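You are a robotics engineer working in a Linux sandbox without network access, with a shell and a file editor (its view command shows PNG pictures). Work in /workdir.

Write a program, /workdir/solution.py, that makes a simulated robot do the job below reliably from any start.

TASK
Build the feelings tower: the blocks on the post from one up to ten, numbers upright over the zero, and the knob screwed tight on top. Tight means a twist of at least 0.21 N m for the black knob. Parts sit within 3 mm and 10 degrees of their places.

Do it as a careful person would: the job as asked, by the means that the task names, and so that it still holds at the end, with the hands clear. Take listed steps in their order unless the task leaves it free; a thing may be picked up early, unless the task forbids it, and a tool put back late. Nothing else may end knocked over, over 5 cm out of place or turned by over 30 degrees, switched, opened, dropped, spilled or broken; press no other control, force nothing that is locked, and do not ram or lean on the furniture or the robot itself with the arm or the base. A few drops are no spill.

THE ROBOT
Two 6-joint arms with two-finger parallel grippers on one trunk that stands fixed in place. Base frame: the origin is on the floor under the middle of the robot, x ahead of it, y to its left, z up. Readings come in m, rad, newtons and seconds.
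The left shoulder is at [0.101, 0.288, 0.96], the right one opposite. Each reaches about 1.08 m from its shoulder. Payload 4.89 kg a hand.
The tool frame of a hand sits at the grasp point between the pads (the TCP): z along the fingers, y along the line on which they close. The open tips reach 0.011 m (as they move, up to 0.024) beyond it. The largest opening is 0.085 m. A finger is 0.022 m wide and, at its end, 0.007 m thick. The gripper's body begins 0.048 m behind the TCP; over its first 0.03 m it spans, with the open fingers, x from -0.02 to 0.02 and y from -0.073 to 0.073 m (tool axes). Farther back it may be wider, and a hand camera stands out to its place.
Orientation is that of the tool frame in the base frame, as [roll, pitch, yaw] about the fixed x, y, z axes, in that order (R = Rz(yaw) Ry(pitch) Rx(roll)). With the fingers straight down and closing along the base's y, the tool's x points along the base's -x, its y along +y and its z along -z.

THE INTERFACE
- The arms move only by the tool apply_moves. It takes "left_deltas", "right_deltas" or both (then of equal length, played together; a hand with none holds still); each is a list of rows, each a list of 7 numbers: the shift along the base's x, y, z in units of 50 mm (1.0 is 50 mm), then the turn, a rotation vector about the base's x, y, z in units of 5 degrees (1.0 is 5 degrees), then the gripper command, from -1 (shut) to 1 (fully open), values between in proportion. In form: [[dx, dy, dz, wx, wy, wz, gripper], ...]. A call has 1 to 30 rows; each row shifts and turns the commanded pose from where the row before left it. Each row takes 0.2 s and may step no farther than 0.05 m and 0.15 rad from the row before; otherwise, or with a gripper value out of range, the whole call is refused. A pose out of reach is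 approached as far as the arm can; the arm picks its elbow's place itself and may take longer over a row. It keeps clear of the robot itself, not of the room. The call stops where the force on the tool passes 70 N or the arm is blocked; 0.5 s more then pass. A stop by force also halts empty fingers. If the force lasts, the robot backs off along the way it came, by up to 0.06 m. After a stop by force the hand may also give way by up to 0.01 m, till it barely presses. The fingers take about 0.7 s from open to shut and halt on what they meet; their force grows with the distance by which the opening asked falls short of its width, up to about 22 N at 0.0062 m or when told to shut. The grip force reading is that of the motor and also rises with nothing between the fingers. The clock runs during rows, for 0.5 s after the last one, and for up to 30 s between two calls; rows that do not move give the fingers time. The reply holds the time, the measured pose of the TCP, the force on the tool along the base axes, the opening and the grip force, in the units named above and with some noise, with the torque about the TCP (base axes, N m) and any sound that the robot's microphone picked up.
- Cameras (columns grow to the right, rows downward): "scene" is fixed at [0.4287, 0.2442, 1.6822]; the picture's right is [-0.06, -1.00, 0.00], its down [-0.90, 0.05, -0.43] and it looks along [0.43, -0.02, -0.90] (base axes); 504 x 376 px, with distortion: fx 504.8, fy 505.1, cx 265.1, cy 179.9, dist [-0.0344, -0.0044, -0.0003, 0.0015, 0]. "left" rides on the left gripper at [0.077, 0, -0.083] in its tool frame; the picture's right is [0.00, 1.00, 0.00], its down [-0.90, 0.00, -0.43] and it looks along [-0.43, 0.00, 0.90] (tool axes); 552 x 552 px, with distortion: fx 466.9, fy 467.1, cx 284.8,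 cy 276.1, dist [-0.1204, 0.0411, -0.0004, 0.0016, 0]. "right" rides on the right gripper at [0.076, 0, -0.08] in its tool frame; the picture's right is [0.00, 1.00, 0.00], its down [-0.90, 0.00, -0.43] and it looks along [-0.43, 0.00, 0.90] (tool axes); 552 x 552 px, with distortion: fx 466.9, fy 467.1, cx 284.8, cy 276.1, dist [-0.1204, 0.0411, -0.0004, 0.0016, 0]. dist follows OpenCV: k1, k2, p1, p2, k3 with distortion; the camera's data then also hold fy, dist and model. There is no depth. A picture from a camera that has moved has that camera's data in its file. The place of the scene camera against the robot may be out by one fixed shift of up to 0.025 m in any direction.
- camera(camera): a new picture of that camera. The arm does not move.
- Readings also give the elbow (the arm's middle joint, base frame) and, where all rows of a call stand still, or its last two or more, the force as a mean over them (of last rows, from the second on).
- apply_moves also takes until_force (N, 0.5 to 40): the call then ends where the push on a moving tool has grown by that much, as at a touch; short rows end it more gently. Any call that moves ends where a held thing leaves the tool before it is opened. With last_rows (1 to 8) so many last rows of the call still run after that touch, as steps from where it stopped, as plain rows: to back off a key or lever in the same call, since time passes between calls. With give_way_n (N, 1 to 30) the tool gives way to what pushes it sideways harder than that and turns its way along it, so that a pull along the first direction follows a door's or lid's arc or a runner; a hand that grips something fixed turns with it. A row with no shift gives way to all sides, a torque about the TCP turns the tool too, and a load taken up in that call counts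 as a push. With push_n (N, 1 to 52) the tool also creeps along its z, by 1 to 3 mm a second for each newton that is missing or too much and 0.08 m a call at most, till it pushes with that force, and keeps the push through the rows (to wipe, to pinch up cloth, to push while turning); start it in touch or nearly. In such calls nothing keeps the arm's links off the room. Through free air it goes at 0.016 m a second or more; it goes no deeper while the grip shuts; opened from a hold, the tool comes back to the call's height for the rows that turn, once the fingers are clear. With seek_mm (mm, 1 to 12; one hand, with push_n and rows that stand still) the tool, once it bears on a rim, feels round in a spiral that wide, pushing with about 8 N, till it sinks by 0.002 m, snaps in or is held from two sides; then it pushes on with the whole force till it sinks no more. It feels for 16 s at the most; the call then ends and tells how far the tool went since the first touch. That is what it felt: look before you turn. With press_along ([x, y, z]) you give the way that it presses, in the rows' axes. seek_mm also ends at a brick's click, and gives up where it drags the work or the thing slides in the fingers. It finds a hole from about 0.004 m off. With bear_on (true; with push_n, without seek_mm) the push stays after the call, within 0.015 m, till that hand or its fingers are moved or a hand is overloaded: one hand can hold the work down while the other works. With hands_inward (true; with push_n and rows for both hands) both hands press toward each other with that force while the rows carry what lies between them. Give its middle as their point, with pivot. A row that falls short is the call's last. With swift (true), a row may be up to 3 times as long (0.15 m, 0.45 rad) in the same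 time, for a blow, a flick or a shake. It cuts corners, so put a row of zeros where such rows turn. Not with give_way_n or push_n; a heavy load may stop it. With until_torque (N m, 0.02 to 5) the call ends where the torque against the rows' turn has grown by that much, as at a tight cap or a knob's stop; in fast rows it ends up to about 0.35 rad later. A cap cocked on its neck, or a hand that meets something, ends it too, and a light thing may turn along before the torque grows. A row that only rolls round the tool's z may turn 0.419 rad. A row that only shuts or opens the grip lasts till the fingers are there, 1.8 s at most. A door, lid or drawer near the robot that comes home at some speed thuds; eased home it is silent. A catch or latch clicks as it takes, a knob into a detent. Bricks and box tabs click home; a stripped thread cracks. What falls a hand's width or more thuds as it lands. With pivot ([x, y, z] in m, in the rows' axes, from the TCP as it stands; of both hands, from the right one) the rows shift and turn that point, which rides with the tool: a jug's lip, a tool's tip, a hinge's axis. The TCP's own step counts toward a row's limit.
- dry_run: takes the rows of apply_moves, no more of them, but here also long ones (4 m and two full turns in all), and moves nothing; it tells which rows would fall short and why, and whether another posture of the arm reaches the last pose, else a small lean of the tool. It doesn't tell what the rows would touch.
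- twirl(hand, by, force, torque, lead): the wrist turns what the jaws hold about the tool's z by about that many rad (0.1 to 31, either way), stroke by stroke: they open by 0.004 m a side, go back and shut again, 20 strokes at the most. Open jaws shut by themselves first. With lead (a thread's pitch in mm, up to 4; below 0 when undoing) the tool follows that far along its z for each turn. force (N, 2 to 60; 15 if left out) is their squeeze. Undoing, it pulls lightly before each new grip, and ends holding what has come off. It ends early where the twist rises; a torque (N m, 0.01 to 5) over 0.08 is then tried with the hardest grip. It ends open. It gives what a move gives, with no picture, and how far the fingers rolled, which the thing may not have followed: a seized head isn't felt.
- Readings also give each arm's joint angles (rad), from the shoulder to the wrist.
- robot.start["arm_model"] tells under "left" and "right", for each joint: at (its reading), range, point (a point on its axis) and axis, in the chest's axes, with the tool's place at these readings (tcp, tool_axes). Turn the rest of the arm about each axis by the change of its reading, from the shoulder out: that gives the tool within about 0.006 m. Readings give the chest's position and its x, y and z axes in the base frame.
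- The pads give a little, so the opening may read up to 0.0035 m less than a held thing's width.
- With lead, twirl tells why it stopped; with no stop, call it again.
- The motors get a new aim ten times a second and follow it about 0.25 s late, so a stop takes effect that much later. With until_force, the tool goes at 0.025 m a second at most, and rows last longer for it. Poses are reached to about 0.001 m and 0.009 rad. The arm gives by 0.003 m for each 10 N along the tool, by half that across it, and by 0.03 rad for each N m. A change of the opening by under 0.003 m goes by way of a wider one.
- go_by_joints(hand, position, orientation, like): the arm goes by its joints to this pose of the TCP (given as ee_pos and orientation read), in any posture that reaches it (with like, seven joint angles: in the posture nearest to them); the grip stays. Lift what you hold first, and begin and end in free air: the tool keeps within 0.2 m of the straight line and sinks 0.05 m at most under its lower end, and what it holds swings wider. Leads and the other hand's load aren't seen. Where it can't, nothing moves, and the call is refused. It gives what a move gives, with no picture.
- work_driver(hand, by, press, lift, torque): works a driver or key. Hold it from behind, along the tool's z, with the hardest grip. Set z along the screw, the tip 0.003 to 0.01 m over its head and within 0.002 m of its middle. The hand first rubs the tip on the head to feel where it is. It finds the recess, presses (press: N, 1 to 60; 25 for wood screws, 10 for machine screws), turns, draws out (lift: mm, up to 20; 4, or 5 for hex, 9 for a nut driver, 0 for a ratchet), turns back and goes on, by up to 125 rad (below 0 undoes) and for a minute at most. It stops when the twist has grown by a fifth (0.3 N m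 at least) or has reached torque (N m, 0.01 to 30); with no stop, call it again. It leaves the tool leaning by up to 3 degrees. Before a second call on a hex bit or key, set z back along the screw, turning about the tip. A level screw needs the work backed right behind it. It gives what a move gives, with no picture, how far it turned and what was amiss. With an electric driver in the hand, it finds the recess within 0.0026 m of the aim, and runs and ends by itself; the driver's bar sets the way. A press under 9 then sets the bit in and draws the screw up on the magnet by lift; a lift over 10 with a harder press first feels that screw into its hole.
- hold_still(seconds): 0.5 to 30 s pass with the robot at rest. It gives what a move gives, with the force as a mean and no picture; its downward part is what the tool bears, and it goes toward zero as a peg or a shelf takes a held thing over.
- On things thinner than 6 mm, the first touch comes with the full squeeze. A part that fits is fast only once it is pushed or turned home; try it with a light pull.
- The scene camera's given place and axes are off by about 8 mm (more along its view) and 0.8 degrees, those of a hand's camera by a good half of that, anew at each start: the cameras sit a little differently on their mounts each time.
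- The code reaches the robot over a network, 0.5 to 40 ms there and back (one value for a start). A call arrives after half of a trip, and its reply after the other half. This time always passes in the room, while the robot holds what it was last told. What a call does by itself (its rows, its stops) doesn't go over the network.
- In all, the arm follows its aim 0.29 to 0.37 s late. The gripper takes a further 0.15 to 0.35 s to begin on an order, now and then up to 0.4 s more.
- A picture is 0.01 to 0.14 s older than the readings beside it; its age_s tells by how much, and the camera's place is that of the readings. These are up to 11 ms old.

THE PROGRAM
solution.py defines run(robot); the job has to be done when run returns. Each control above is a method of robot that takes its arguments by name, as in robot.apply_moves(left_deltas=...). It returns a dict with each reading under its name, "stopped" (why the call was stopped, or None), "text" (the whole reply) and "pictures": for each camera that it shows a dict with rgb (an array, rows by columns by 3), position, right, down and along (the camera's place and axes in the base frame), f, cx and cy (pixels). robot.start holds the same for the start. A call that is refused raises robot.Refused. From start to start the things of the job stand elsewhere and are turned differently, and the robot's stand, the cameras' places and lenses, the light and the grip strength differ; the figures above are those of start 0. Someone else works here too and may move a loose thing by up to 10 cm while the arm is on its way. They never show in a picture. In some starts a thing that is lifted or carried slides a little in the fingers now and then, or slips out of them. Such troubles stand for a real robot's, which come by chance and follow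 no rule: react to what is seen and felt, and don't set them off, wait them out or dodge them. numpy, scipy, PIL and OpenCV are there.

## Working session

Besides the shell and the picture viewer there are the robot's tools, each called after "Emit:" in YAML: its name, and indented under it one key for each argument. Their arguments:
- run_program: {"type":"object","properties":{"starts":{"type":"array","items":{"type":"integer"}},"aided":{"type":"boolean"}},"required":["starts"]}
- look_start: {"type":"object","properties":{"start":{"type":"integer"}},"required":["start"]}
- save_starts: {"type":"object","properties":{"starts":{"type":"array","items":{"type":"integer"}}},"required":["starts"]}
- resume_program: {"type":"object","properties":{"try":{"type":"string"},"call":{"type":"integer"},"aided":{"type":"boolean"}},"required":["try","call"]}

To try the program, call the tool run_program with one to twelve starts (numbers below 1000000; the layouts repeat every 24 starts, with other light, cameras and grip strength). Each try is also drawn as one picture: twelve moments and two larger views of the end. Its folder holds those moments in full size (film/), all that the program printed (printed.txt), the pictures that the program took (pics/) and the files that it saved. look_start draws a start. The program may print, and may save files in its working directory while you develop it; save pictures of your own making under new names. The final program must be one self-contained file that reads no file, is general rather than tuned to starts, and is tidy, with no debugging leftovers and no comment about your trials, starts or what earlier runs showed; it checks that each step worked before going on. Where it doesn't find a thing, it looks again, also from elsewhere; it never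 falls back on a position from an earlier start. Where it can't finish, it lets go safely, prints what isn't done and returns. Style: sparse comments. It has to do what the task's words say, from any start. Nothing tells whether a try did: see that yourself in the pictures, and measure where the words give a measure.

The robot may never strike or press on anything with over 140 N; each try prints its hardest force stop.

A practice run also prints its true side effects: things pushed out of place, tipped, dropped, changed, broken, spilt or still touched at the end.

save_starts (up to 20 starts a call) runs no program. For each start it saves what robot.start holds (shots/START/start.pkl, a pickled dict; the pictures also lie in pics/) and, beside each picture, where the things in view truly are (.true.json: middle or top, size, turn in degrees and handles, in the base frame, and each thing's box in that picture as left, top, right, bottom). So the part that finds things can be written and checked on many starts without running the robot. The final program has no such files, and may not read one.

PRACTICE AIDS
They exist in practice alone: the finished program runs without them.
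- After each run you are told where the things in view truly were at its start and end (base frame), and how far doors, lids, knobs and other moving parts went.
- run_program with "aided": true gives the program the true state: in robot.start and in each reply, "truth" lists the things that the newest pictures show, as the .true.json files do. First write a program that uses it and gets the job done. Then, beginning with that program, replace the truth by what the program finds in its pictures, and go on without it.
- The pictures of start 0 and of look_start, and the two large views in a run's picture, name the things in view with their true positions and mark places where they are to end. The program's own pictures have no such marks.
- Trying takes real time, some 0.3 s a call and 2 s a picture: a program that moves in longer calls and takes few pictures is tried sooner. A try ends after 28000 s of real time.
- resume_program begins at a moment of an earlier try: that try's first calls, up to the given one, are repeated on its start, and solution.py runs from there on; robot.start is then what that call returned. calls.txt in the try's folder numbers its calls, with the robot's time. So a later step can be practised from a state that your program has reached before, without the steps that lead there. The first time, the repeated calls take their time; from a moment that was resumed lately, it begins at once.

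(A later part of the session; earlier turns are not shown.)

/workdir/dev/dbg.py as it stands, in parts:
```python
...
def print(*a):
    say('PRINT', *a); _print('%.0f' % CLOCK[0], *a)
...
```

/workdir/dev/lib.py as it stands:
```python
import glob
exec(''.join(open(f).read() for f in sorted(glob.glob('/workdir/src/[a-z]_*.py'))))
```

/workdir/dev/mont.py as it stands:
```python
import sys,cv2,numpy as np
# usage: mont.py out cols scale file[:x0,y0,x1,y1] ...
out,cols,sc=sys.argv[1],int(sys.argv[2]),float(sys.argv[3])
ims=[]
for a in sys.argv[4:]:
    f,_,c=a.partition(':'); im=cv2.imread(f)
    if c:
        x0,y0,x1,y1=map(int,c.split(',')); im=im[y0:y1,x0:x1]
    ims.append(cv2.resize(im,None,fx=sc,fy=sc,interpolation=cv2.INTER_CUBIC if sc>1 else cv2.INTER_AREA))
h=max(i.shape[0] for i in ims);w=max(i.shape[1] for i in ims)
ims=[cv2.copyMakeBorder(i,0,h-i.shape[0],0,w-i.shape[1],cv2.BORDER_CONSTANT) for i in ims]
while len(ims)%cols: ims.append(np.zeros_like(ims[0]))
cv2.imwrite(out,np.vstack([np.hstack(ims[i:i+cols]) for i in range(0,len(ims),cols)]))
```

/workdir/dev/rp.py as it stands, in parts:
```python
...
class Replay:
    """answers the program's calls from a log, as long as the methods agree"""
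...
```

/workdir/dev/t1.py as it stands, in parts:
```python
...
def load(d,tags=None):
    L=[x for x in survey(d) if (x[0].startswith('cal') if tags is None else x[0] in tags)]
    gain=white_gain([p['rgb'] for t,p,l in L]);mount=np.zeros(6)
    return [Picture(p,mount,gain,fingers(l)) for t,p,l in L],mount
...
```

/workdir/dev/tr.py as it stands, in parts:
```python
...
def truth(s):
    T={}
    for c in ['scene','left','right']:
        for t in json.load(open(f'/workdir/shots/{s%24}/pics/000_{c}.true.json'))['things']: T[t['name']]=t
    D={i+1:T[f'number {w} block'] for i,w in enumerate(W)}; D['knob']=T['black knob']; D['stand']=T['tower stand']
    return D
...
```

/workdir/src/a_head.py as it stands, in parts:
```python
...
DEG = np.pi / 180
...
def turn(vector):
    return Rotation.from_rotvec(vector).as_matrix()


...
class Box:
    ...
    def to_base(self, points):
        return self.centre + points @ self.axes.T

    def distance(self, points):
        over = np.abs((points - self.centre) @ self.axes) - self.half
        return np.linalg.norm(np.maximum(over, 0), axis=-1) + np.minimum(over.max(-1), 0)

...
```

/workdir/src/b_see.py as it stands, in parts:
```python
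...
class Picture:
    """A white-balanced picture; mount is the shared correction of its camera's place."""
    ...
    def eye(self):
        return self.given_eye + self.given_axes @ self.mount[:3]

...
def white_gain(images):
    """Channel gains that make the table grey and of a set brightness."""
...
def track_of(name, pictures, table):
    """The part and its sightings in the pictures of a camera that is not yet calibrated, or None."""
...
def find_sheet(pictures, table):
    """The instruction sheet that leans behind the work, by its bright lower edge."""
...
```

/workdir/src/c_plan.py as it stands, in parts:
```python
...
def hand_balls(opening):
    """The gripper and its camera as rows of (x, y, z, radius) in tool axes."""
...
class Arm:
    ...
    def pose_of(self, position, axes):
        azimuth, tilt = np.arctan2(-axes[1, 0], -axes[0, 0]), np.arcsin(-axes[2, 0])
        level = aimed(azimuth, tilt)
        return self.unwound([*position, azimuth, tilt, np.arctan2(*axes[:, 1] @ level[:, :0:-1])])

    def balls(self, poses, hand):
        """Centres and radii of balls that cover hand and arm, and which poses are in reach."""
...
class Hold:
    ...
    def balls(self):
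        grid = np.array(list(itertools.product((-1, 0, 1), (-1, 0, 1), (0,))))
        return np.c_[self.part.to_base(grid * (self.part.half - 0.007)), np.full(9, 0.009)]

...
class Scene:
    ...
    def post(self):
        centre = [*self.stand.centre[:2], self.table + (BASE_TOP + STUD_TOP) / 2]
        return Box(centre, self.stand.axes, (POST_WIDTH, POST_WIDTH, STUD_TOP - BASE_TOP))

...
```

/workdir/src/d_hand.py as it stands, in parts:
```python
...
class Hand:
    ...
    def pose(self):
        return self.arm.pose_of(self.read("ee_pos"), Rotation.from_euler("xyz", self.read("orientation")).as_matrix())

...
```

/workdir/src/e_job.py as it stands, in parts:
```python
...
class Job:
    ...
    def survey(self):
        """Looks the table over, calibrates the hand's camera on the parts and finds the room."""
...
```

View /workdir/runs/008_start28/film.png

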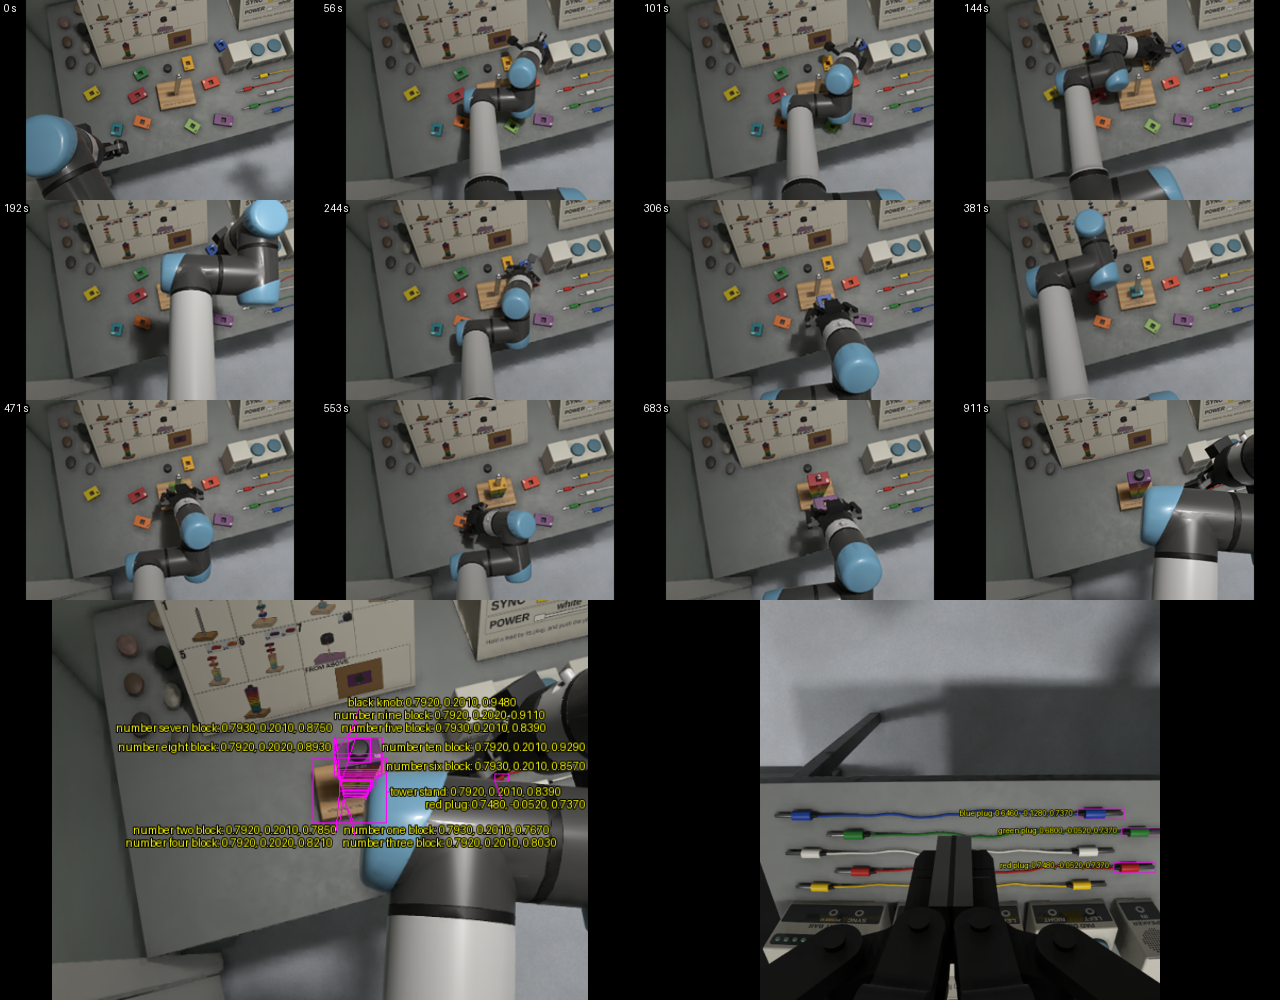

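```bash
cd /workdir; for s in 37 28 45 27; do echo == $s; grep '!!' runs/008_start$s/trace.txt | cut -c1-200; sed -n '/> screw/,$p' runs/008_start$s/trace.txt | grep -v 'route\|print' | cut -c1-200; done
```

```text
== 37
 598.1 !! call 270 the twist at the wrist rose to the torque asked for
 407.2 > screw
 410.9  inspect -> True hold[-1.3, -0.1, 19.2] knob[820.7, 286.1, 967.1] yaw -17 up 1.00 share 0.86 
 410.9  confirm stand pic256 -> True stand[850.6, 286.5, 747.7] yaw -67 up 1.00 share 1.00 
 412.2  inspect -> True hold[-0.9, 0.2, 18.7] knob[849.6, 288.0, 967.8] yaw -17 up 1.00 share 0.73 
 416.9  feel (849.8 286.3 966.8|0.0 0.0 0.0) 3 -> True (849.2 286.6 974.5|0.2 0.2 -0.0) F [-1.8, -0.7, -0.3] 
 471.0  twirl 12.57 ->  (849.7 286.5 972.5|0.3 0.3 0.1) rolled 12.566 
 471.0  seated knob pic264 -> False knob[850.6, 286.5, 950.3] yaw -67 up 1.00 share 0.33 
 471.0  > hold_stand
 477.9   feel (827.7 226.8 778.3|22.3 50.0 0.0) 4 -> True (828.4 226.4 781.9|22.0 50.1 -0.4) F [0.6, -0.4, 1.1] 
 547.2  twirl 15.71 ->  (850.0 286.5 969.7|0.4 0.4 0.1) rolled 15.708 
 547.2  seated knob pic269 -> True knob[850.6, 286.5, 949.7] yaw -67 up 1.00 share 0.73 
 598.1 !! call 270 the twist at the wrist rose to the torque asked for
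 598.1  twirl 15.71 -> the twist at the wrist rose to the torque asked for (850.2 286.9 968.9|28.5 1.0 0.8) rolled 9.704 
 598.1  seated knob pic271 -> True knob[850.6, 286.5, 947.8] yaw -67 up 1.00 share 0.81 
 605.0  seated knob pic275 -> True knob[850.6, 286.5, 948.0] yaw -67 up 1.00 share 0.76 
 607.3 seated knob pic277 -> True knob[850.6, 286.5, 947.3] yaw -67 up 1.00 share 0.98 
 609.1 seated knob pic279 -> True knob[850.6, 286.5, 949.1] yaw -67 up 1.00 share 0.94 
 609.1 PRINT The tower is built and the knob is tight.
 609.1 room 0.667 [0.856 0.015 0.793] [1.006 0.226 0.73 ] table 0.7301691540825938 [ 0.1 -1.1  2.8  3.6  9.   3.2]
== 28
 141.0 !! call 37 [('the left forearm leant on something, up to 7 N', '')]
 143.8 !! call 38 [('the left forearm leant on something, up to 4 N', '')]
 161.0 !! call 44 [('the left forearm leant on something, up to 6 N', '')]
 162.1 !! call 45 [('the left forearm leant on something, up to 6 N', '')]
 165.2 !! call 47 [('the left forearm leant on something, up to 50 N', '')]
 899.2 !! call 372 the twist at the wrist rose to the torque asked for
 705.1 > screw
 709.9  inspect -> True hold[-2.1, 0.1, 21.0] knob[761.7, 203.6, 967.3] yaw 32 up 1.00 share 0.86 
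 709.9  confirm stand pic360 -> True stand[792.5, 201.7, 748.2] yaw -94 up 1.00 share 0.87 
 711.5  inspect -> True hold[-1.9, 0.5, 20.8] knob[792.0, 202.8, 967.5] yaw 32 up 1.00 share 0.77 
 714.2  feel (790.6 201.4 969.6|-6.5 0.0 0.0) 3 -> True (791.0 202.0 976.3|-6.3 0.2 -0.2) F [-1.0, 0.2, 0.7] 
 768.3  twirl 12.57 ->  (792.1 201.0 974.8|-6.0 0.0 -0.7) rolled 12.566 
 768.3  seated knob pic366 -> False knob[792.5, 201.7, 952.3] yaw -94 up 1.00 share 0.31 
 768.3  > hold_stand
 775.7   feel (751.1 250.8 778.9|-4.3 50.0 0.0) 4 -> False (750.3 250.3 781.5|-4.6 50.1 -0.3) F [-0.3, 1.0, 3.1] 
 847.2  twirl 15.71 ->  (792.6 201.6 972.7|-5.6 0.3 -0.8) rolled 15.708 
 847.2  seated knob pic371 -> True knob[792.5, 201.7, 950.7] yaw -94 up 1.00 share 0.49 
 899.2 !! call 372 the twist at the wrist rose to the torque asked for
 899.2  twirl 15.71 -> the twist at the wrist rose to the torque asked for (790.9 200.7 970.1|19.1 0.9 -0.5) rolled 9.669 
 899.2  seated knob pic373 -> True knob[792.5, 201.7, 948.6] yaw -94 up 1.00 share 0.52 
 906.7  seated knob pic377 -> True knob[792.5, 201.7, 948.4] yaw -94 up 1.00 share 0.53 
 908.8 seated knob pic379 -> True knob[792.5, 201.7, 947.3] yaw -94 up 1.00 share 0.55 
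 910.8 seated knob pic381 -> True knob[792.5, 201.7, 948.0] yaw -94 up 1.00 share 0.96 
 910.8 PRINT The tower is built and the knob is tight.
 910.8 room 0.6175 [ 0.858 -0.037  0.793] [0.973 0.236 0.73 ] table 0.7307272994351478 [ 2.3  0.3  2.8  5.6  2.2 -7.2]
== 45
 659.6 !! call 296 the twist at the wrist rose to the torque asked for
 466.5 > screw
 470.3  inspect -> True hold[-0.5, -0.4, 18.3] knob[866.3, 195.5, 966.2] yaw -6 up 1.00 share 0.76 
 470.3  confirm stand pic282 -> True stand[897.7, 191.8, 747.7] yaw -172 up 1.00 share 0.95 
 471.8  inspect -> True hold[-0.7, -0.4, 17.7] knob[897.8, 192.2, 968.5] yaw -6 up 1.00 share 0.74 
 476.6  feel (896.9 192.3 965.9|-6.4 0.2 0.0) 3 -> True (896.7 192.1 973.9|-6.4 0.3 -0.1) F [0.5, -0.5, -0.4] 
 530.6  twirl 12.57 ->  (897.6 192.2 972.1|-5.9 0.9 0.3) rolled 12.566 
 530.6  seated knob pic290 -> False knob[897.7, 191.8, 950.1] yaw -172 up 1.00 share 0.33 
 530.6  > hold_stand
 537.5   feel (837.4 211.7 778.4|31.4 50.0 0.0) 4 -> True (837.7 211.3 781.6|31.4 50.0 -0.0) F [0.0, 0.1, 0.3] 
 607.7  twirl 15.71 ->  (897.6 192.0 968.8|-5.5 1.6 1.0) rolled 15.708 
 607.7  seated knob pic295 -> True knob[897.7, 191.8, 950.2] yaw -172 up 1.00 share 0.62 
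 659.6 !! call 296 the twist at the wrist rose to the torque asked for
 659.6  twirl 15.71 -> the twist at the wrist rose to the torque asked for (897.5 193.1 965.7|26.8 1.4 1.5) rolled 9.704 
 659.6  seated knob pic297 -> True knob[897.7, 191.8, 948.3] yaw -172 up 1.00 share 0.69 
 666.4  seated knob pic301 -> True knob[897.7, 191.8, 947.3] yaw -172 up 1.00 share 0.82 
 668.9 seated knob pic303 -> True knob[897.7, 191.8, 948.2] yaw -172 up 1.00 share 0.95 
 670.8 seated knob pic305 -> True knob[897.7, 191.8, 947.3] yaw -172 up 1.00 share 0.73 
 670.8 PRINT The tower is built and the knob is tight.
 670.8 room 0.616 [ 0.858 -0.035  0.793] [1.029 0.142 0.73 ] table 0.7302044946748579 [ 2.9 -3.8 -5.4  5.3 16.4  0.5]
== 27
 707.5 !! call 329 the twist at the wrist rose to the torque asked for
 501.6 > screw
 501.6  > lay_down
 509.0   feel (779.4 420.2 759.1|10.8 24.1 0.0) 4 -> False (778.9 421.2 759.1|10.3 24.3 -0.4) F [0.6, 0.0, 2.5] 
 510.2   grip 0.0456 -> None 0.0457 
 511.5 > pick knob
 511.5  best_grasp knob[789.5, 423.1, 740.8] yaw -64 up 1.00 -> [(789.5 423.1 759.2|10.8 0.0 0.0) hold[0.0, 0.0, 18.3]]  
 514.2  confirm knob pic308 -> True knob[786.7, 422.9, 740.8] yaw -52 up 1.00 share 0.74 
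 517.3  feel (786.7 422.9 759.2|10.8 0.0 0.0) 6 -> False (787.4 423.7 759.3|10.7 0.2 -0.0) F [0.5, -0.4, 0.1] 
 518.8  grip 0 -> None 0.0298 
 520.0  inspect -> True hold[0.1, -0.1, 19.1] knob[786.3, 424.1, 800.2] yaw -52 up 1.00 share 0.92 
 520.0 > screw
 523.2  inspect -> True hold[-0.1, 0.0, 19.2] knob[778.7, 233.9, 967.2] yaw -67 up 1.00 share 0.85 
 523.2  confirm stand pic315 -> True stand[808.0, 234.1, 747.6] yaw -90 up 1.00 share 0.92 
 524.4  inspect -> True hold[0.1, -0.0, 19.1] knob[806.7, 232.9, 968.6] yaw -67 up 1.00 share 0.71 
 529.0  feel (808.1 234.1 967.2|-3.9 0.2 0.0) 3 -> True (807.7 234.4 974.4|-3.7 0.4 0.1) F [0.0, -0.3, 0.6] 
 582.0  twirl 12.57 ->  (807.5 234.5 972.0|-3.7 0.4 0.7) rolled 12.566 
 582.0  seated knob pic323 -> False knob[808.0, 234.1, 950.1] yaw -90 up 1.00 share 0.28 
 582.0  > hold_stand
 588.4   feel (763.4 187.6 778.2|2.2 50.0 0.0) 4 -> True (765.0 188.1 781.7|2.1 50.0 0.1) F [0.7, -0.7, 1.4] 
 656.5  twirl 15.71 ->  (806.9 234.5 971.6|-3.7 0.4 0.9) rolled 15.708 
 656.5  seated knob pic328 -> True knob[808.0, 234.1, 949.0] yaw -90 up 1.00 share 0.50 
 707.5 !! call 329 the twist at the wrist rose to the torque asked for
 707.5  twirl 15.71 -> the twist at the wrist rose to the torque asked for (807.6 235.1 970.5|-23.5 0.6 0.6) rolled 9.268 
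 707.5  seated knob pic330 -> False knob[808.0, 234.1, 944.5] yaw -90 up 1.00 share 0.43 
 713.9  seated knob pic334 -> False knob[808.0, 234.1, 943.1] yaw -90 up 1.00 share 0.40 
 716.1 seated knob pic336 -> False knob[808.0, 234.1, 945.1] yaw -90 up 1.00 share 0.31 
 718.3 seated knob pic338 -> False knob[808.0, 234.1, 948.2] yaw -90 up 1.00 share 0.28 
 718.3 PRINT The tower is built and the knob is tight.
 718.3 room 0.6175 [ 0.858 -0.038  0.792] [1.016 0.12  0.729] table 0.7300724334254033 [ 1.1 -2.3  2.3 -2.3  4.2 -6.7]
```

```bash
cd /workdir && sed -n '1,/> thread 1/p' runs/008_start28/trace.txt | cut -c1-230; python dev/k2.py runs/008_start28 0.793 0.202 | head -20
```

```text
   0.0 > survey
  21.8  detect knob [pic3 pic5 pic7 pic9 pic11 pic13] -> knob[901.0, 204.7, 741.3] yaw 1 up 1.00  cpu4
  21.8  print stand[792.9, 201.8, 748.0] yaw -94 up 1.00 lead 1.35
  21.8 > pick 1
  21.8  print 1[940.7, -20.0, 739.5] yaw 15 up 1.00 lead 1.02
  21.8  best_grasp 1[940.7, -20.0, 739.5] yaw 15 up 1.00 -> None  
  21.8  > drag 1[940.7, -20.0, 739.5] yaw 15 up 1.00
  21.8   dragging 1[940.7, -20.0, 739.5] yaw 15 up 1.00 -> [(927.4 2.5 765.9|-133.4 -3.8 -50.0) 0 [-0.012, 0.022, 0.0]]  cpu21
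  21.8   route (799.1 200.4 1030.8|-89.8 10.1 -0.3) (927.4 2.5 790.9|-133.4 -3.8 -50.0) 0 None -> [(927.4 2.5 790.9|-133.4 -3.8 -50.0)]  
  60.1   feel (927.4 2.5 760.9|-133.4 -3.8 -50.0) 3 -> True (927.4 3.1 788.0|-134.0 -3.9 -51.0) F [-0.5, 0.8, -0.1] 
  63.1 > pick 1
  63.1  > search 1
  63.1   detect 1 [pic21] -> None  
  63.1   detect 1 [pic21] -> None  
  63.1   detect 1 [pic21] -> None  
  63.1   route (916.0 23.8 812.4|-133.7 -4.1 -50.8) (774.2 105.7 937.5|-68.6 22.3 0.0) 0.085 None -> [(798.6 69.1 952.4|-87.6 4.8 -14.6) (774.2 105.7 937.5|-68.6 22.3 0.0)]  
  68.5   detect 1 [pic23] -> 1[941.3, -20.4, 739.5] yaw 105 up 1.00  
  68.5   detect 1 [pic21 pic23] -> 1[941.5, -20.7, 739.5] yaw 104 up 1.00  
  68.5  print 1[941.5, -20.7, 739.5] yaw 14 up 1.00 lead 1.00
  68.5  best_grasp 1[941.5, -20.7, 739.5] yaw 14 up 1.00 -> None  
  68.5  > drag 1[941.5, -20.7, 739.5] yaw 14 up 1.00
  68.5   dragging 1[941.5, -20.7, 739.5] yaw 14 up 1.00 -> [(928.3 1.8 765.7|-133.6 -2.8 -50.0) 0 [-0.01, 0.017, 0.0]]  cpu19
  68.5   route (773.4 105.6 938.4|-68.5 22.1 0.0) (928.3 1.8 790.7|-133.6 -2.8 -50.0) 0 None -> [(859.4 84.8 892.3|-75.0 0.3 -19.7) (877.0 107.8 882.4|-106.9 -7.5 -27.1) (928.3 1.8 790.7|-133.6 -2.8 -50.0)]  
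  99.0   feel (928.3 1.8 760.7|-133.6 -2.8 -50.0) 3 -> True (927.6 2.8 788.9|-133.7 -2.2 -50.0) F [1.8, 3.8, -1.6] 
 101.9 > pick 1
 101.9  > search 1
 101.9   detect 1 [pic31] -> None  
 101.9   detect 1 [pic31] -> None  
 101.9   detect 1 [pic31] -> None  
 101.9   route (917.0 16.8 815.1|-133.2 -2.7 -49.8) (856.0 101.4 973.4|-91.4 16.8 0.0) 0.085 None -> [(850.1 75.0 925.8|-106.0 -8.2 -42.0) (856.0 101.4 973.4|-91.4 16.8 0.0)]  
 107.0   detect 1 [pic33] -> 1[940.7, -20.1, 739.5] yaw 14 up 1.00  
 107.0   detect 1 [pic31 pic33] -> 1[940.3, -20.3, 739.5] yaw 14 up 1.00  
 107.0  print 1[940.3, -20.3, 739.5] yaw 14 up 1.00 lead 1.05
 107.0  best_grasp 1[940.3, -20.3, 739.5] yaw 14 up 1.00 -> None  
 107.0  > drag 1[940.3, -20.3, 739.5] yaw 14 up 1.00
 107.0   dragging 1[940.3, -20.3, 739.5] yaw 14 up 1.00 -> [(935.3 -0.6 766.7|38.7 -52.6 39.8) 0 [-0.013, 0.048, 0.0]]  cpu21
 107.0   route (854.9 101.0 971.5|-91.4 16.6 -0.3) (935.3 -0.6 791.7|38.7 -52.6 39.8) 0 None -> [(834.0 27.7 1025.9|25.4 -7.5 9.3) (943.0 87.5 848.3|38.7 -52.6 39.8) (935.3 -0.6 791.7|38.7 -52.6 39.8)]  
 141.0 !! call 37 [('the left forearm leant on something, up to 7 N', '')]
 141.0   feel (935.3 -0.6 761.7|38.7 -52.6 39.8) 3 -> True (935.1 -0.5 768.8|39.0 -52.9 39.4) F [-0.2, 0.0, 0.6] 
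 143.8 !! call 38 [('the left forearm leant on something, up to 4 N', '')]
 144.9 > pick 1
 144.9  > search 1
 144.9   detect 1 [pic40] -> None  
 144.9   detect 1 [pic40] -> None  
 144.9   detect 1 [pic40] -> None  
 144.9   route (922.5 49.6 792.8|39.1 -52.8 39.3) (820.2 115.8 1012.6|86.1 -10.2 0.0) 0.085 None -> [(922.5 49.6 852.8|39.1 -52.8 39.3) (820.2 115.8 1012.6|86.1 -10.2 0.0)]  
 150.5   detect 1 [pic42] -> 1[936.9, -8.4, 739.5] yaw 14 up 1.00  
 150.5   detect 1 [pic40 pic42] -> 1[936.9, -8.4, 739.5] yaw 14 up 1.00  
 150.5  print 1[936.9, -8.4, 739.5] yaw 14 up 1.00 lead 1.05
 150.5  best_grasp 1[936.9, -8.4, 739.5] yaw 14 up 1.00 -> None  
 150.5  > drag 1[936.9, -8.4, 739.5] yaw 14 up 1.00
 150.5   dragging 1[936.9, -8.4, 739.5] yaw 14 up 1.00 -> [(889.8 12.1 766.0|92.8 -60.5 -17.0) 0.085 [-0.021, 0.077, 0.0]]  cpu4
 150.5   route (820.1 115.3 1012.5|86.0 -10.3 -0.0) (889.8 12.1 791.0|92.8 -60.5 -17.0) 0.085 None -> [(892.6 80.1 969.9|89.1 -28.1 -5.4) (889.8 12.1 801.0|92.8 -60.5 -17.0) (889.8 12.1 791.0|92.8 -60.5 -17.0)]  
 161.0 !! call 44 [('the left forearm leant on something, up to 6 N', '')]
 162.1 !! call 45 [('the left forearm leant on something, up to 6 N', '')]
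 165.2 !! call 47 [('the left forearm leant on something, up to 50 N', '')]
 165.2   feel (889.8 12.1 761.0|92.8 -60.5 -17.0) 3 -> True (889.9 10.2 768.3|92.2 -61.0 -16.4) F [-0.1, -1.0, 2.0] 
 170.1 > pick 1
 170.1  > search 1
 170.1   detect 1 [pic50] -> 1[930.7, 10.4, 739.5] yaw 104 up 1.00  
 170.1   detect 1 [pic50] -> 1[930.7, 10.4, 739.5] yaw 104 up 1.00  
 170.1  print 1[930.7, 10.4, 739.5] yaw 14 up 1.00 lead 0.95
 170.1  best_grasp 1[930.7, 10.4, 739.5] yaw 14 up 1.00 -> None  
 170.1  > drag 1[930.7, 10.4, 739.5] yaw 14 up 1.00
 170.1   dragging 1[930.7, 10.4, 739.5] yaw 14 up 1.00 -> [(884.2 28.1 769.1|99.8 -59.2 -24.5) 0.085 [-0.01, 0.039, 0.0]]  cpu4
 170.1   route (870.2 87.8 791.2|92.5 -60.9 -16.7) (884.2 28.1 794.1|99.8 -59.2 -24.5) 0.085 None -> [(884.2 28.1 794.1|99.8 -59.2 -24.5)]  
 182.1   feel (884.2 28.1 764.1|99.8 -59.2 -24.5) 3 -> True (882.5 28.4 772.3|99.3 -59.1 -23.9) F [-0.7, 0.7, 2.7] 
 185.5 > pick 1
 185.5  > search 1
 185.5   detect 1 [pic58] -> None  
 185.5   detect 1 [pic58] -> None  
 185.5   detect 1 [pic58] -> None  
 185.5   route (869.8 66.3 797.0|99.6 -59.0 -24.3) (793.4 85.1 984.6|23.3 9.8 0.0) 0.085 None -> [(775.1 72.6 886.5|59.3 -7.8 -11.1) (793.4 85.1 984.6|23.3 9.8 0.0)]  
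 192.0   detect 1 [pic60] -> None  
 192.0   detect 1 [pic58 pic60] -> 1[928.1, 21.1, 739.5] yaw 104 up 1.00  
 192.0  print 1[928.1, 21.1, 739.5] yaw 14 up 1.00 lead 1.00
 192.0  best_grasp 1[928.1, 21.1, 739.5] yaw 14 up 1.00 -> None  
 192.0  > drag 1[928.1, 21.1, 739.5] yaw 14 up 1.00
 192.0   dragging 1[928.1, 21.1, 739.5] yaw 14 up 1.00 -> [(917.6 39.7 767.2|-119.1 -6.1 -46.4) 0 [-0.01, 0.039, 0.0]]  cpu5
 192.0   route (794.0 85.7 984.7|23.1 9.6 -0.1) (917.6 39.7 792.2|-119.1 -6.1 -46.4) 0 None -> [(853.5 71.3 890.0|-44.0 -2.7 -15.0) (884.2 54.1 836.5|-119.1 -6.1 -46.4) (917.6 39.7 792.2|-119.1 -6.1 -46.4)]  
 209.8   feel (917.6 39.7 762.2|-119.1 -6.1 -46.4) 3 -> True (918.1 41.0 768.6|-119.2 -5.6 -46.3) F [0.2, -0.7, 1.5] 
 213.3 > pick 1
 213.3  > search 1
 213.3   detect 1 [pic68] -> None  
 213.3   detect 1 [pic68] -> None  
 213.3   detect 1 [pic68] -> None  
 213.3   route (907.6 77.8 793.1|-119.2 -5.7 -46.2) (853.4 166.9 994.9|-108.3 12.4 0.0) 0.085 None -> [(859.4 127.1 944.1|-103.3 3.1 -13.3) (853.4 166.9 1004.9|-108.3 12.4 0.0) (853.4 166.9 994.9|-108.3 12.4 0.0)]  
 217.7   detect 1 [pic70] -> 1[927.4, 30.1, 739.5] yaw 13 up 1.00  
 217.7   detect 1 [pic68 pic70] -> 1[927.4, 30.1, 739.5] yaw 13 up 1.00  
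 217.7  print 1[927.4, 30.1, 739.5] yaw 13 up 1.00 lead 0.98
 217.7  best_grasp 1[927.4, 30.1, 739.5] yaw 13 up 1.00 -> None  
 217.7  > drag 1[927.4, 30.1, 739.5] yaw 13 up 1.00
 217.7   dragging 1[927.4, 30.1, 739.5] yaw 13 up 1.00 -> [(921.0 37.8 770.8|137.2 -43.1 6.8) 0 [-0.069, 0.04, 0.0]]  cpu5
 217.7   route (852.4 168.8 994.7|-108.4 12.5 -0.1) (921.0 37.8 795.8|137.2 -43.1 6.8) 0 None -> [(867.4 121.9 941.0|75.5 -16.0 6.8) (892.1 56.5 892.0|137.2 -43.1 6.8) (921.0 37.8 795.8|137.2 -43.1 6.8)]  
 239.9   feel (921.0 37.8 765.8|137.2 -43.1 6.8) 3 -> True (921.0 38.7 772.1|137.3 -43.6 6.7) F [0.0, -0.3, 1.0] 
 244.8 > pick 1
 244.8  > search 1
 244.8   detect 1 [pic79] -> None  
 244.8   detect 1 [pic79] -> None  
 244.8   detect 1 [pic79] -> None  
 244.8   route (852.0 78.4 793.9|137.3 -43.5 6.7) (816.8 41.8 1001.4|112.0 0.2 0.0) 0.085 None -> [(757.0 76.7 871.0|135.8 -10.3 5.4) (816.8 41.8 1001.4|112.0 0.2 0.0)]  
 248.8   detect 1 [pic81] -> 1[873.4, 63.7, 739.5] yaw 12 up 1.00  
 248.8   detect 1 [pic79 pic81] -> 1[873.1, 63.8, 739.5] yaw 11 up 1.00  
 248.8  print 1[873.1, 63.8, 739.5] yaw 11 up 1.00 lead 1.05
 248.8  best_grasp 1[873.1, 63.8, 739.5] yaw 11 up 1.00 -> None  
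 248.8  > drag 1[873.1, 63.8, 739.5] yaw 11 up 1.00
 248.8   dragging 1[873.1, 63.8, 739.5] yaw 11 up 1.00 -> [(867.5 68.2 771.8|143.0 -36.4 8.1) 0 [0.04, 0.0, 0.0]]  cpu4
 248.8   route (817.1 42.0 1004.1|112.1 0.2 0.0) (867.5 68.2 796.8|143.0 -36.4 8.1) 0 None -> [(867.5 68.2 796.8|143.0 -36.4 8.1)]  
 260.9   feel (867.5 68.2 766.8|143.0 -36.4 8.1) 3 -> False (867.0 66.0 768.1|142.7 -36.6 8.2) F [0.3, -0.5, 1.3] 
 264.3 > pick 1
 264.3  > search 1
 264.3   detect 1 [pic88] -> None  
 264.3   detect 1 [pic88] -> None  
 264.3   detect 1 [pic88] -> None  
 264.3   route (906.7 67.1 791.0|142.8 -36.6 8.2) (689.2 140.6 1005.2|133.8 -33.8 0.0) 0.085 None -> [(851.1 91.3 880.5|142.8 -36.6 8.2) (751.1 105.6 981.5|145.0 -28.1 8.2) (689.2 140.6 1005.2|133.8 -33.8 0.0)]  
 268.4   detect 1 [pic90] -> 1[910.9, 63.5, 739.5] yaw 12 up 1.00  
 268.4   detect 1 [pic88 pic90] -> 1[910.9, 63.5, 739.5] yaw 12 up 1.00  
 268.4  print 1[910.9, 63.5, 739.5] yaw 12 up 1.00 lead 1.05
 268.4  best_grasp 1[910.9, 63.5, 739.5] yaw 12 up 1.00 -> [(907.1 82.2 755.5|101.5 -50.0 0.0) hold[0.0, 0.0, 24.9]]  
 268.4  route (689.5 140.3 1004.9|134.0 -33.9 0.1) (907.1 82.2 815.5|101.5 -50.0 0.0) 0.056 None -> [(842.2 93.2 964.5|100.0 -49.1 0.0) (907.1 82.2 875.5|101.5 -50.0 0.0) (907.1 82.2 815.5|101.5 -50.0 0.0)]  
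 272.9  confirm 1 pic92 -> True 1[910.6, 64.3, 739.5] yaw 12 up 1.00 share 1.00 
 272.9  print 1[910.6, 64.3, 739.5] yaw 12 up 1.00 lead 1.05
 276.3  feel (906.6 82.9 755.5|102.0 -50.0 0.0) 6 -> False (906.4 83.6 755.9|101.9 -49.8 0.2) F [-0.2, -0.3, -0.1] 
 278.5  grip 0 -> None 0.0397 
 279.9   print 1[910.7, 60.3, 804.6] yaw 12 up 0.86 lead 1.05
 279.9  inspect -> True hold[3.8, 0.4, 25.3] 1[910.7, 60.3, 804.6] yaw 12 up 0.86 share 0.80 
 279.9 > thread 1
14 path min 0.052 ball 8 end 0.049 ball 8 []  [-134.   -3.  -50.]
15 path min 0.049 ball 8 end 0.053 ball 8 []  [-134.   -4.  -50.]
16 path min 0.052 ball 8 end 0.053 ball 8 []  [-134.   -4.  -50.]
17 path min 0.052 ball 8 end 0.053 ball 8 []  [-134.   -4.  -51.]
18 path min 0.053 ball 8 end 0.053 ball 8 [] stopped in row 2 (left hand): the force  [-134.   -4.  -51.]
19 path min 0.046 ball 1 end 0.048 ball 1 []  [-134.   -4.  -51.]
20 path min 0.048 ball 1 end 0.056 ball 1 []  [-134.   -4.  -51.]
22 path min 0.056 ball 1 end 0.173 ball 0 []  [-69.  22.   0.]
24 path min 0.050 ball 8 end 0.051 ball 8 []  [-134.   -3.  -50.]
25 path min 0.050 ball 8 end 0.050 ball 8 []  [-134.   -3.  -50.]
26 path min 0.050 ball 8 end 0.050 ball 8 []  [-134.   -3.  -50.]
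27 path min 0.050 ball 8 end 0.051 ball 8 []  [-134.   -2.  -50.]
28 path min 0.051 ball 8 end 0.051 ball 8 [] stopped in row 1 (left hand): the force  [-134.   -2.  -50.]
29 path min 0.047 ball 1 end 0.052 ball 1 []  [-133.   -3.  -50.]
30 path min 0.052 ball 1 end 0.064 ball 1 []  [-133.   -3.  -50.]
32 path min 0.064 ball 1 end 0.217 ball 0 []  [-91.  17.  -0.]
35 path min 0.048 ball 3 end 0.050 ball 3 []  [ 39. -52.  40.]
36 path min 0.047 ball 3 end 0.046 ball 3 []  [ 39. -52.  40.]
37 path min 0.046 ball 3 end 0.048 ball 3 [('the left forearm leant', '')] stopped in row 5 (left hand): the force  [ 39. -53.  39.]
38 path min 0.048 ball 3 end 0.065 ball 3 [('the left forearm leant', '')]  [ 39. -53.  39.]
```

```bash
cd /workdir && cat > dev/k3.py <<'EOF'
# nearest obstacles of the arm's balls at given calls (scene from the replayed survey)
from rp import *
d=sys.argv[1];R=Replay(d);job=Job(R);job.survey();sc=job.scene;L=R.L;arm=job.hand.arm;st=L[0][2];M=st['arm_model']['left']
def fk(q):
    R=np.eye(3);t=np.zeros(3);P=[];A=[]
    for i in range(7):
        p=R@np.array(M['point'][i])+t;a=R@np.array(M['axis'][i]);P.append(p);A.append(a)
        r=turn(a*(q[i]-M['at'][i]));t=r@(t-p)+p;R=r@R
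    return np.array(P)+st['chest position']
for i in map(int,sys.argv[2:]):
    o=L[i][2];pose=arm.pose_of(np.array(o['left_ee_pos']),Rotation.from_euler('xyz',o['left_orientation']).as_matrix())
    h=hand_balls(o['left_grip_width']);c,r,_=arm.balls(pose[None],h);c=c[0];n=len(h)
    print(i,[k[-8:] for k in o if 'leant' in k],'q',o['left_joint angles'],'fk w1/knee/wrist',fk(o['left_joint angles'])[4:].round(3).tolist(),'model knee',c[n+2].round(3))
    for nm,b in (('post',sc.post()),('sheet',sc.sheet),('speaker',sc.speaker)):
        dd=b.distance(c)-r;k=dd[n:].argmin();kh=dd[:n].argmin();print('   ',nm,'arm ball',k,'%.3f'%dd[n+k],c[n+k].round(3),'hand ball',kh,'%.3f'%dd[kh])
    D=cdist(c[:n],c[n+8:])-r[:n,None]-r[n+8:];print('    self %.3f'%D.min(),np.unravel_index(D.argmin(),D.shape),'wrist-forearm %.3f'%(cdist(c[n:n+2],c[n+8:])-.104).min())
EOF
OMP_NUM_THREADS=1 python dev/k3.py runs/008_start28 18 36 37 38 44 45 46 47 48 54 55 56; ls runs/008_start28/film
```

```text
18 [] q [0.213, 1.206, 0.0, 1.04, 3.074, 1.189, -1.99] fk w1/knee/wrist [[0.746, 0.264, 0.867], [0.719, 0.14, 0.867], [0.844, 0.075, 0.878]] model knee [0.712 0.142 0.859]
    post arm ball 8 0.008 [0.746 0.265 0.866] hand ball 32 0.055
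    sheet arm ball 1 0.196 [0.791 0.121 0.934] hand ball 1 0.037
    speaker arm ball 1 0.106 [0.791 0.121 0.934] hand ball 10 0.006
    self 0.082 (np.int64(32), np.int64(0)) wrist-forearm 0.053
36 [] q [0.082, 1.503, 0.0, 0.284, 1.78, 0.485, 1.107] fk w1/knee/wrist [[0.864, 0.347, 0.905], [0.853, 0.22, 0.905], [0.945, 0.124, 0.858]] model knee [0.844 0.221 0.905]
    post arm ball 2 0.002 [0.844 0.221 0.905] hand ball 32 0.112
    sheet arm ball 1 0.032 [0.952 0.203 0.9  ] hand ball 22 0.015
    speaker arm ball 1 0.175 [0.952 0.203 0.9  ] hand ball 7 0.025
    self 0.099 (np.int64(32), np.int64(0)) wrist-forearm 0.044
37 ['p to 7 N'] q [0.082, 1.555, 0.0, 0.227, 1.768, 0.485, 1.105] fk w1/knee/wrist [[0.865, 0.347, 0.885], [0.855, 0.22, 0.885], [0.946, 0.124, 0.837]] model knee [0.845 0.222 0.884]
    post arm ball 2 0.003 [0.845 0.222 0.884] hand ball 32 0.112
    sheet arm ball 1 0.023 [0.954 0.204 0.877] hand ball 22 0.006
    speaker arm ball 1 0.172 [0.954 0.204 0.877] hand ball 7 0.026
    self 0.099 (np.int64(32), np.int64(0)) wrist-forearm 0.044
38 ['p to 4 N'] q [0.028, 1.407, 0.0, 0.524, 1.815, 0.49, 0.993] fk w1/knee/wrist [[0.846, 0.391, 0.891], [0.842, 0.264, 0.891], [0.934, 0.173, 0.833]] model knee [0.833 0.264 0.893]
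    post arm ball 2 0.021 [0.833 0.264 0.893] hand ball 9 0.095
    sheet arm ball 1 0.035 [0.941 0.252 0.876] hand ball 22 0.017
    speaker arm ball 1 0.216 [0.941 0.252 0.876] hand ball 1 0.033
    self 0.099 (np.int64(32), np.int64(0)) wrist-forearm 0.044
44 ['p to 6 N'] q [0.077, 1.459, 0.0, 0.281, 1.375, 0.531, 1.319] fk w1/knee/wrist [[0.866, 0.351, 0.942], [0.856, 0.224, 0.942], [0.925, 0.132, 0.859]] model knee [0.847 0.225 0.946]
    post arm ball 2 0.006 [0.847 0.225 0.946] hand ball 31 0.097
    sheet arm ball 0 0.036 [0.954 0.234 0.916] hand ball 21 0.022
    speaker arm ball 1 0.179 [0.947 0.209 0.902] hand ball 1 0.009
    self 0.099 (np.int64(32), np.int64(0)) wrist-forearm 0.045
45 ['p to 6 N'] q [0.077, 1.471, 0.0, 0.255, 1.349, 0.532, 1.304] fk w1/knee/wrist [[0.867, 0.35, 0.942], [0.857, 0.224, 0.942], [0.925, 0.132, 0.858]] model knee [0.848 0.225 0.945]
    post arm ball 2 0.008 [0.848 0.225 0.945] hand ball 31 0.097
    sheet arm ball 0 0.034 [0.955 0.234 0.914] hand ball 21 0.022
    speaker arm ball 1 0.179 [0.948 0.209 0.9  ] hand ball 1 0.010
    self 0.099 (np.int64(32), np.int64(0)) wrist-forearm 0.045
46 [] q [0.077, 1.482, 0.0, 0.236, 1.34, 0.532, 1.304] fk w1/knee/wrist [[0.868, 0.35, 0.94], [0.858, 0.224, 0.94], [0.926, 0.132, 0.856]] model knee [0.849 0.224 0.945]
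    post arm ball 2 0.009 [0.849 0.224 0.945] hand ball 31 0.098
    sheet arm ball 0 0.033 [0.956 0.233 0.914] hand ball 21 0.021
    speaker arm ball 1 0.179 [0.949 0.208 0.9  ] hand ball 1 0.010
    self 0.099 (np.int64(32), np.int64(0)) wrist-forearm 0.045
47 [' to 50 N'] q [0.079, 1.513, 0.0, 0.23, 1.368, 0.524, 1.3] fk w1/knee/wrist [[0.867, 0.349, 0.918], [0.857, 0.222, 0.917], [0.925, 0.13, 0.834]] model knee [0.848 0.224 0.921]
    post arm ball 2 0.007 [0.848 0.224 0.921] hand ball 31 0.098
    sheet arm ball 0 0.026 [0.955 0.233 0.89 ] hand ball 21 0.014
    speaker arm ball 1 0.174 [0.948 0.207 0.876] hand ball 1 0.008
    self 0.099 (np.int64(32), np.int64(0)) wrist-forearm 0.045
48 [] q [-0.007, 1.328, 0.0, 0.592, 1.415, 0.56, 1.154] fk w1/knee/wrist [[0.841, 0.418, 0.928], [0.842, 0.291, 0.928], [0.904, 0.207, 0.833]] model knee [0.833 0.291 0.933]
    post arm ball 2 0.046 [0.833 0.291 0.933] hand ball 9 0.031
    sheet arm ball 0 0.046 [0.934 0.309 0.889] hand ball 21 0.033
    speaker arm ball 1 0.245 [0.927 0.283 0.875] hand ball 14 0.067
    self 0.098 (np.int64(32), np.int64(0)) wrist-forearm 0.045
54 [] q [0.059, 1.463, 0.0, 0.253, 1.262, 0.539, 1.297] fk w1/knee/wrist [[0.869, 0.365, 0.949], [0.861, 0.238, 0.949], [0.923, 0.149, 0.859]] model knee [0.852 0.239 0.953]
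    post arm ball 2 0.017 [0.852 0.239 0.953] hand ball 9 0.088
    sheet arm ball 0 0.034 [0.956 0.25  0.914] hand ball 21 0.026
    speaker arm ball 1 0.194 [0.948 0.224 0.901] hand ball 1 0.025
    self 0.098 (np.int64(32), np.int64(0)) wrist-forearm 0.045
55 [] q [0.061, 1.473, 0.0, 0.283, 1.316, 0.546, 1.304] fk w1/knee/wrist [[0.866, 0.364, 0.929], [0.859, 0.237, 0.929], [0.922, 0.147, 0.84]] model knee [0.85  0.238 0.933]
    post arm ball 2 0.014 [0.85  0.238 0.933] hand ball 9 0.087
    sheet arm ball 0 0.029 [0.954 0.248 0.895] hand ball 21 0.020
    speaker arm ball 1 0.189 [0.946 0.223 0.881] hand ball 1 0.025
    self 0.098 (np.int64(32), np.int64(0)) wrist-forearm 0.045
56 [] q [0.017, 1.372, 0.0, 0.483, 1.351, 0.565, 1.23] fk w1/knee/wrist [[0.853, 0.399, 0.934], [0.851, 0.272, 0.934], [0.911, 0.187, 0.839]] model knee [0.841 0.273 0.938]
    post arm ball 2 0.033 [0.841 0.273 0.938] hand ball 9 0.049
    sheet arm ball 0 0.039 [0.943 0.288 0.895] hand ball 21 0.030
    speaker arm ball 1 0.226 [0.935 0.263 0.88 ] hand ball 14 0.051
    self 0.098 (np.int64(32), np.int64(0)) wrist-forearm 0.045
00_0s.png
01_56s.png
02_101s.png
03_144s.png
04_192s.png
05_244s.png
06_306s.png
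07_381s.png
08_471s.png
09_553s.png
10_683s.png
11_911s.png
```

```bash
cd /workdir && python - <<'EOF'
import json,glob
for s in range(24):
    L=None
    for f in glob.glob(f'shots/{s}/pics/*.true.json'):
        for t in json.load(open(f))['things']:
            if 'leaflet' in t['name']: L=t
    print(s,L and {k:v for k,v in L.items() if k not in('name','box')})
EOF
grep -h ' room ' runs/00[78]*/trace.txt; python dev/mont.py v/a.png 4 0.66 $(for s in 2 4 7 8 10 15 17 18; do echo shots/$s/pics/000_scene.png; done)
```

```text
0 None
1 None
2 None
3 None
4 None
5 None
6 None
7 None
8 None
9 None
10 None
11 None
12 None
13 None
14 None
15 None
16 None
17 None
18 None
19 None
20 None
21 None
22 None
23 None
 604.3 room 0.667 [0.854 0.013 0.792] [1.004 0.227 0.73 ] table 0.7763945067072757 [ -4.9  23.  -39.1   2.6  25.6   1.4]
 519.2 room 0.8755 [0.859 0.064 0.793] [1.012 0.284 0.731] table 0.740049456355376 [  -9.7   11.1   -0.5   -7.7 -104.4  181.2]
 718.3 room 0.6175 [ 0.858 -0.038  0.792] [1.016 0.12  0.729] table 0.7300724334254033 [ 1.1 -2.3  2.3 -2.3  4.2 -6.7]
 910.8 room 0.6175 [ 0.858 -0.037  0.793] [0.973 0.236 0.73 ] table 0.7307272994351478 [ 2.3  0.3  2.8  5.6  2.2 -7.2]
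 609.1 room 0.667 [0.856 0.015 0.793] [1.006 0.226 0.73 ] table 0.7301691540825938 [ 0.1 -1.1  2.8  3.6  9.   3.2]
 670.8 room 0.616 [ 0.858 -0.035  0.793] [1.029 0.142 0.73 ] table 0.7302044946748579 [ 2.9 -3.8 -5.4  5.3 16.4  0.5]
```

View /workdir/v/a.png

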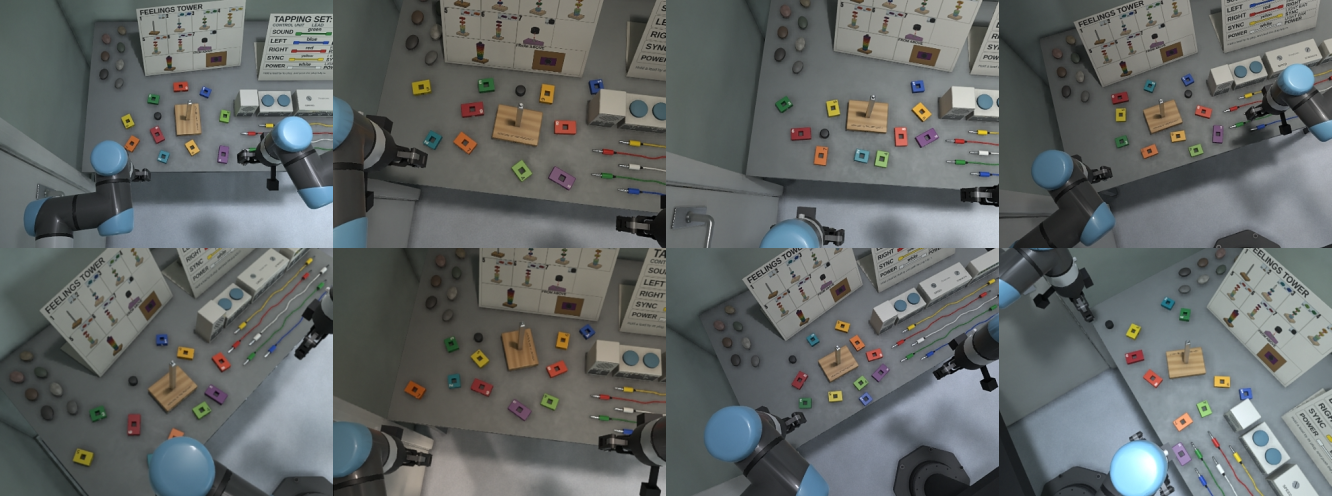

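```bash
cd /workdir && cat > dev/s1.py <<'EOF'
import sys;sys.path.insert(0,'dev')
from lib import *; from tr import *; import pickle
out={}
for s in range(24):
    st=pickle.load(open(f'shots/{s}/start.pkl','rb'));d=st['pictures']['scene'];T=truth(s)
    mount=np.zeros(6);pic=Picture(d,mount,white_gain([d['rgb']]));offs=[]
    for n in range(1,11):
        t=track_of(n,[pic],.73)
        if t and np.linalg.norm(t[0].centre[:2]-T[n]['centre'][:2])<.05: offs.append((*T[n]['centre'][:2],*(np.array(T[n]['centre'][:2])-t[0].centre[:2])))
    offs=np.array(offs);sh=find_sheet([pic],.73);foot=sh.to_base(np.array([-.098,0,-.14]))
    w=np.exp(-np.linalg.norm(offs[:,:2]-foot[:2],axis=1)/.08);sh.centre[:2]+=w@offs[:,2:]/w.sum()
    out[s]=(sh.centre,sh.axes);print(s,len(offs),sh.to_base(np.array([-.098,0,-.14])).round(3),round(sh.yaw/DEG,1))
pickle.dump(out,open('dev/sheets.pkl','wb'))
EOF
OMP_NUM_THREADS=1 python dev/s1.py
```

```text
0 10 [1.025 0.129 0.73 ] -8.5
1 5 [0.974 0.222 0.73 ] 0.6
2 6 [1.039 0.117 0.73 ] 6.8
3 8 [1.01  0.118 0.73 ] 7.4
4 9 [0.969 0.237 0.73 ] -0.6
5 8 [1.028 0.177 0.73 ] -3.4
6 9 [0.984 0.135 0.73 ] -0.0
7 9 [1.019 0.156 0.73 ] -6.8
8 7 [1.015 0.202 0.73 ] 4.6
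9 10 [1.004 0.172 0.73 ] 5.1
10 8 [1.028 0.095 0.73 ] 9.1
11 6 [1.023 0.138 0.73 ] -1.1
12 4 [1.024 0.099 0.73 ] -4.6
13 9 [1.003 0.225 0.73 ] -1.7
14 9 [1.027 0.171 0.73 ] -5.1
15 10 [1.02  0.177 0.73 ] -0.0
16 7 [1.009 0.29  0.73 ] 2.9
17 6 [1.029 0.137 0.73 ] 9.6
18 6 [1.038 0.174 0.73 ] 8.0
19 8 [1.027 0.146 0.73 ] -3.4
20 9 [1.012 0.147 0.73 ] -10.8
21 7 [1.024 0.137 0.73 ] -2.9
22 7 [1.026 0.169 0.73 ] -2.3
23 6 [1.022 0.223 0.73 ] 6.3
```

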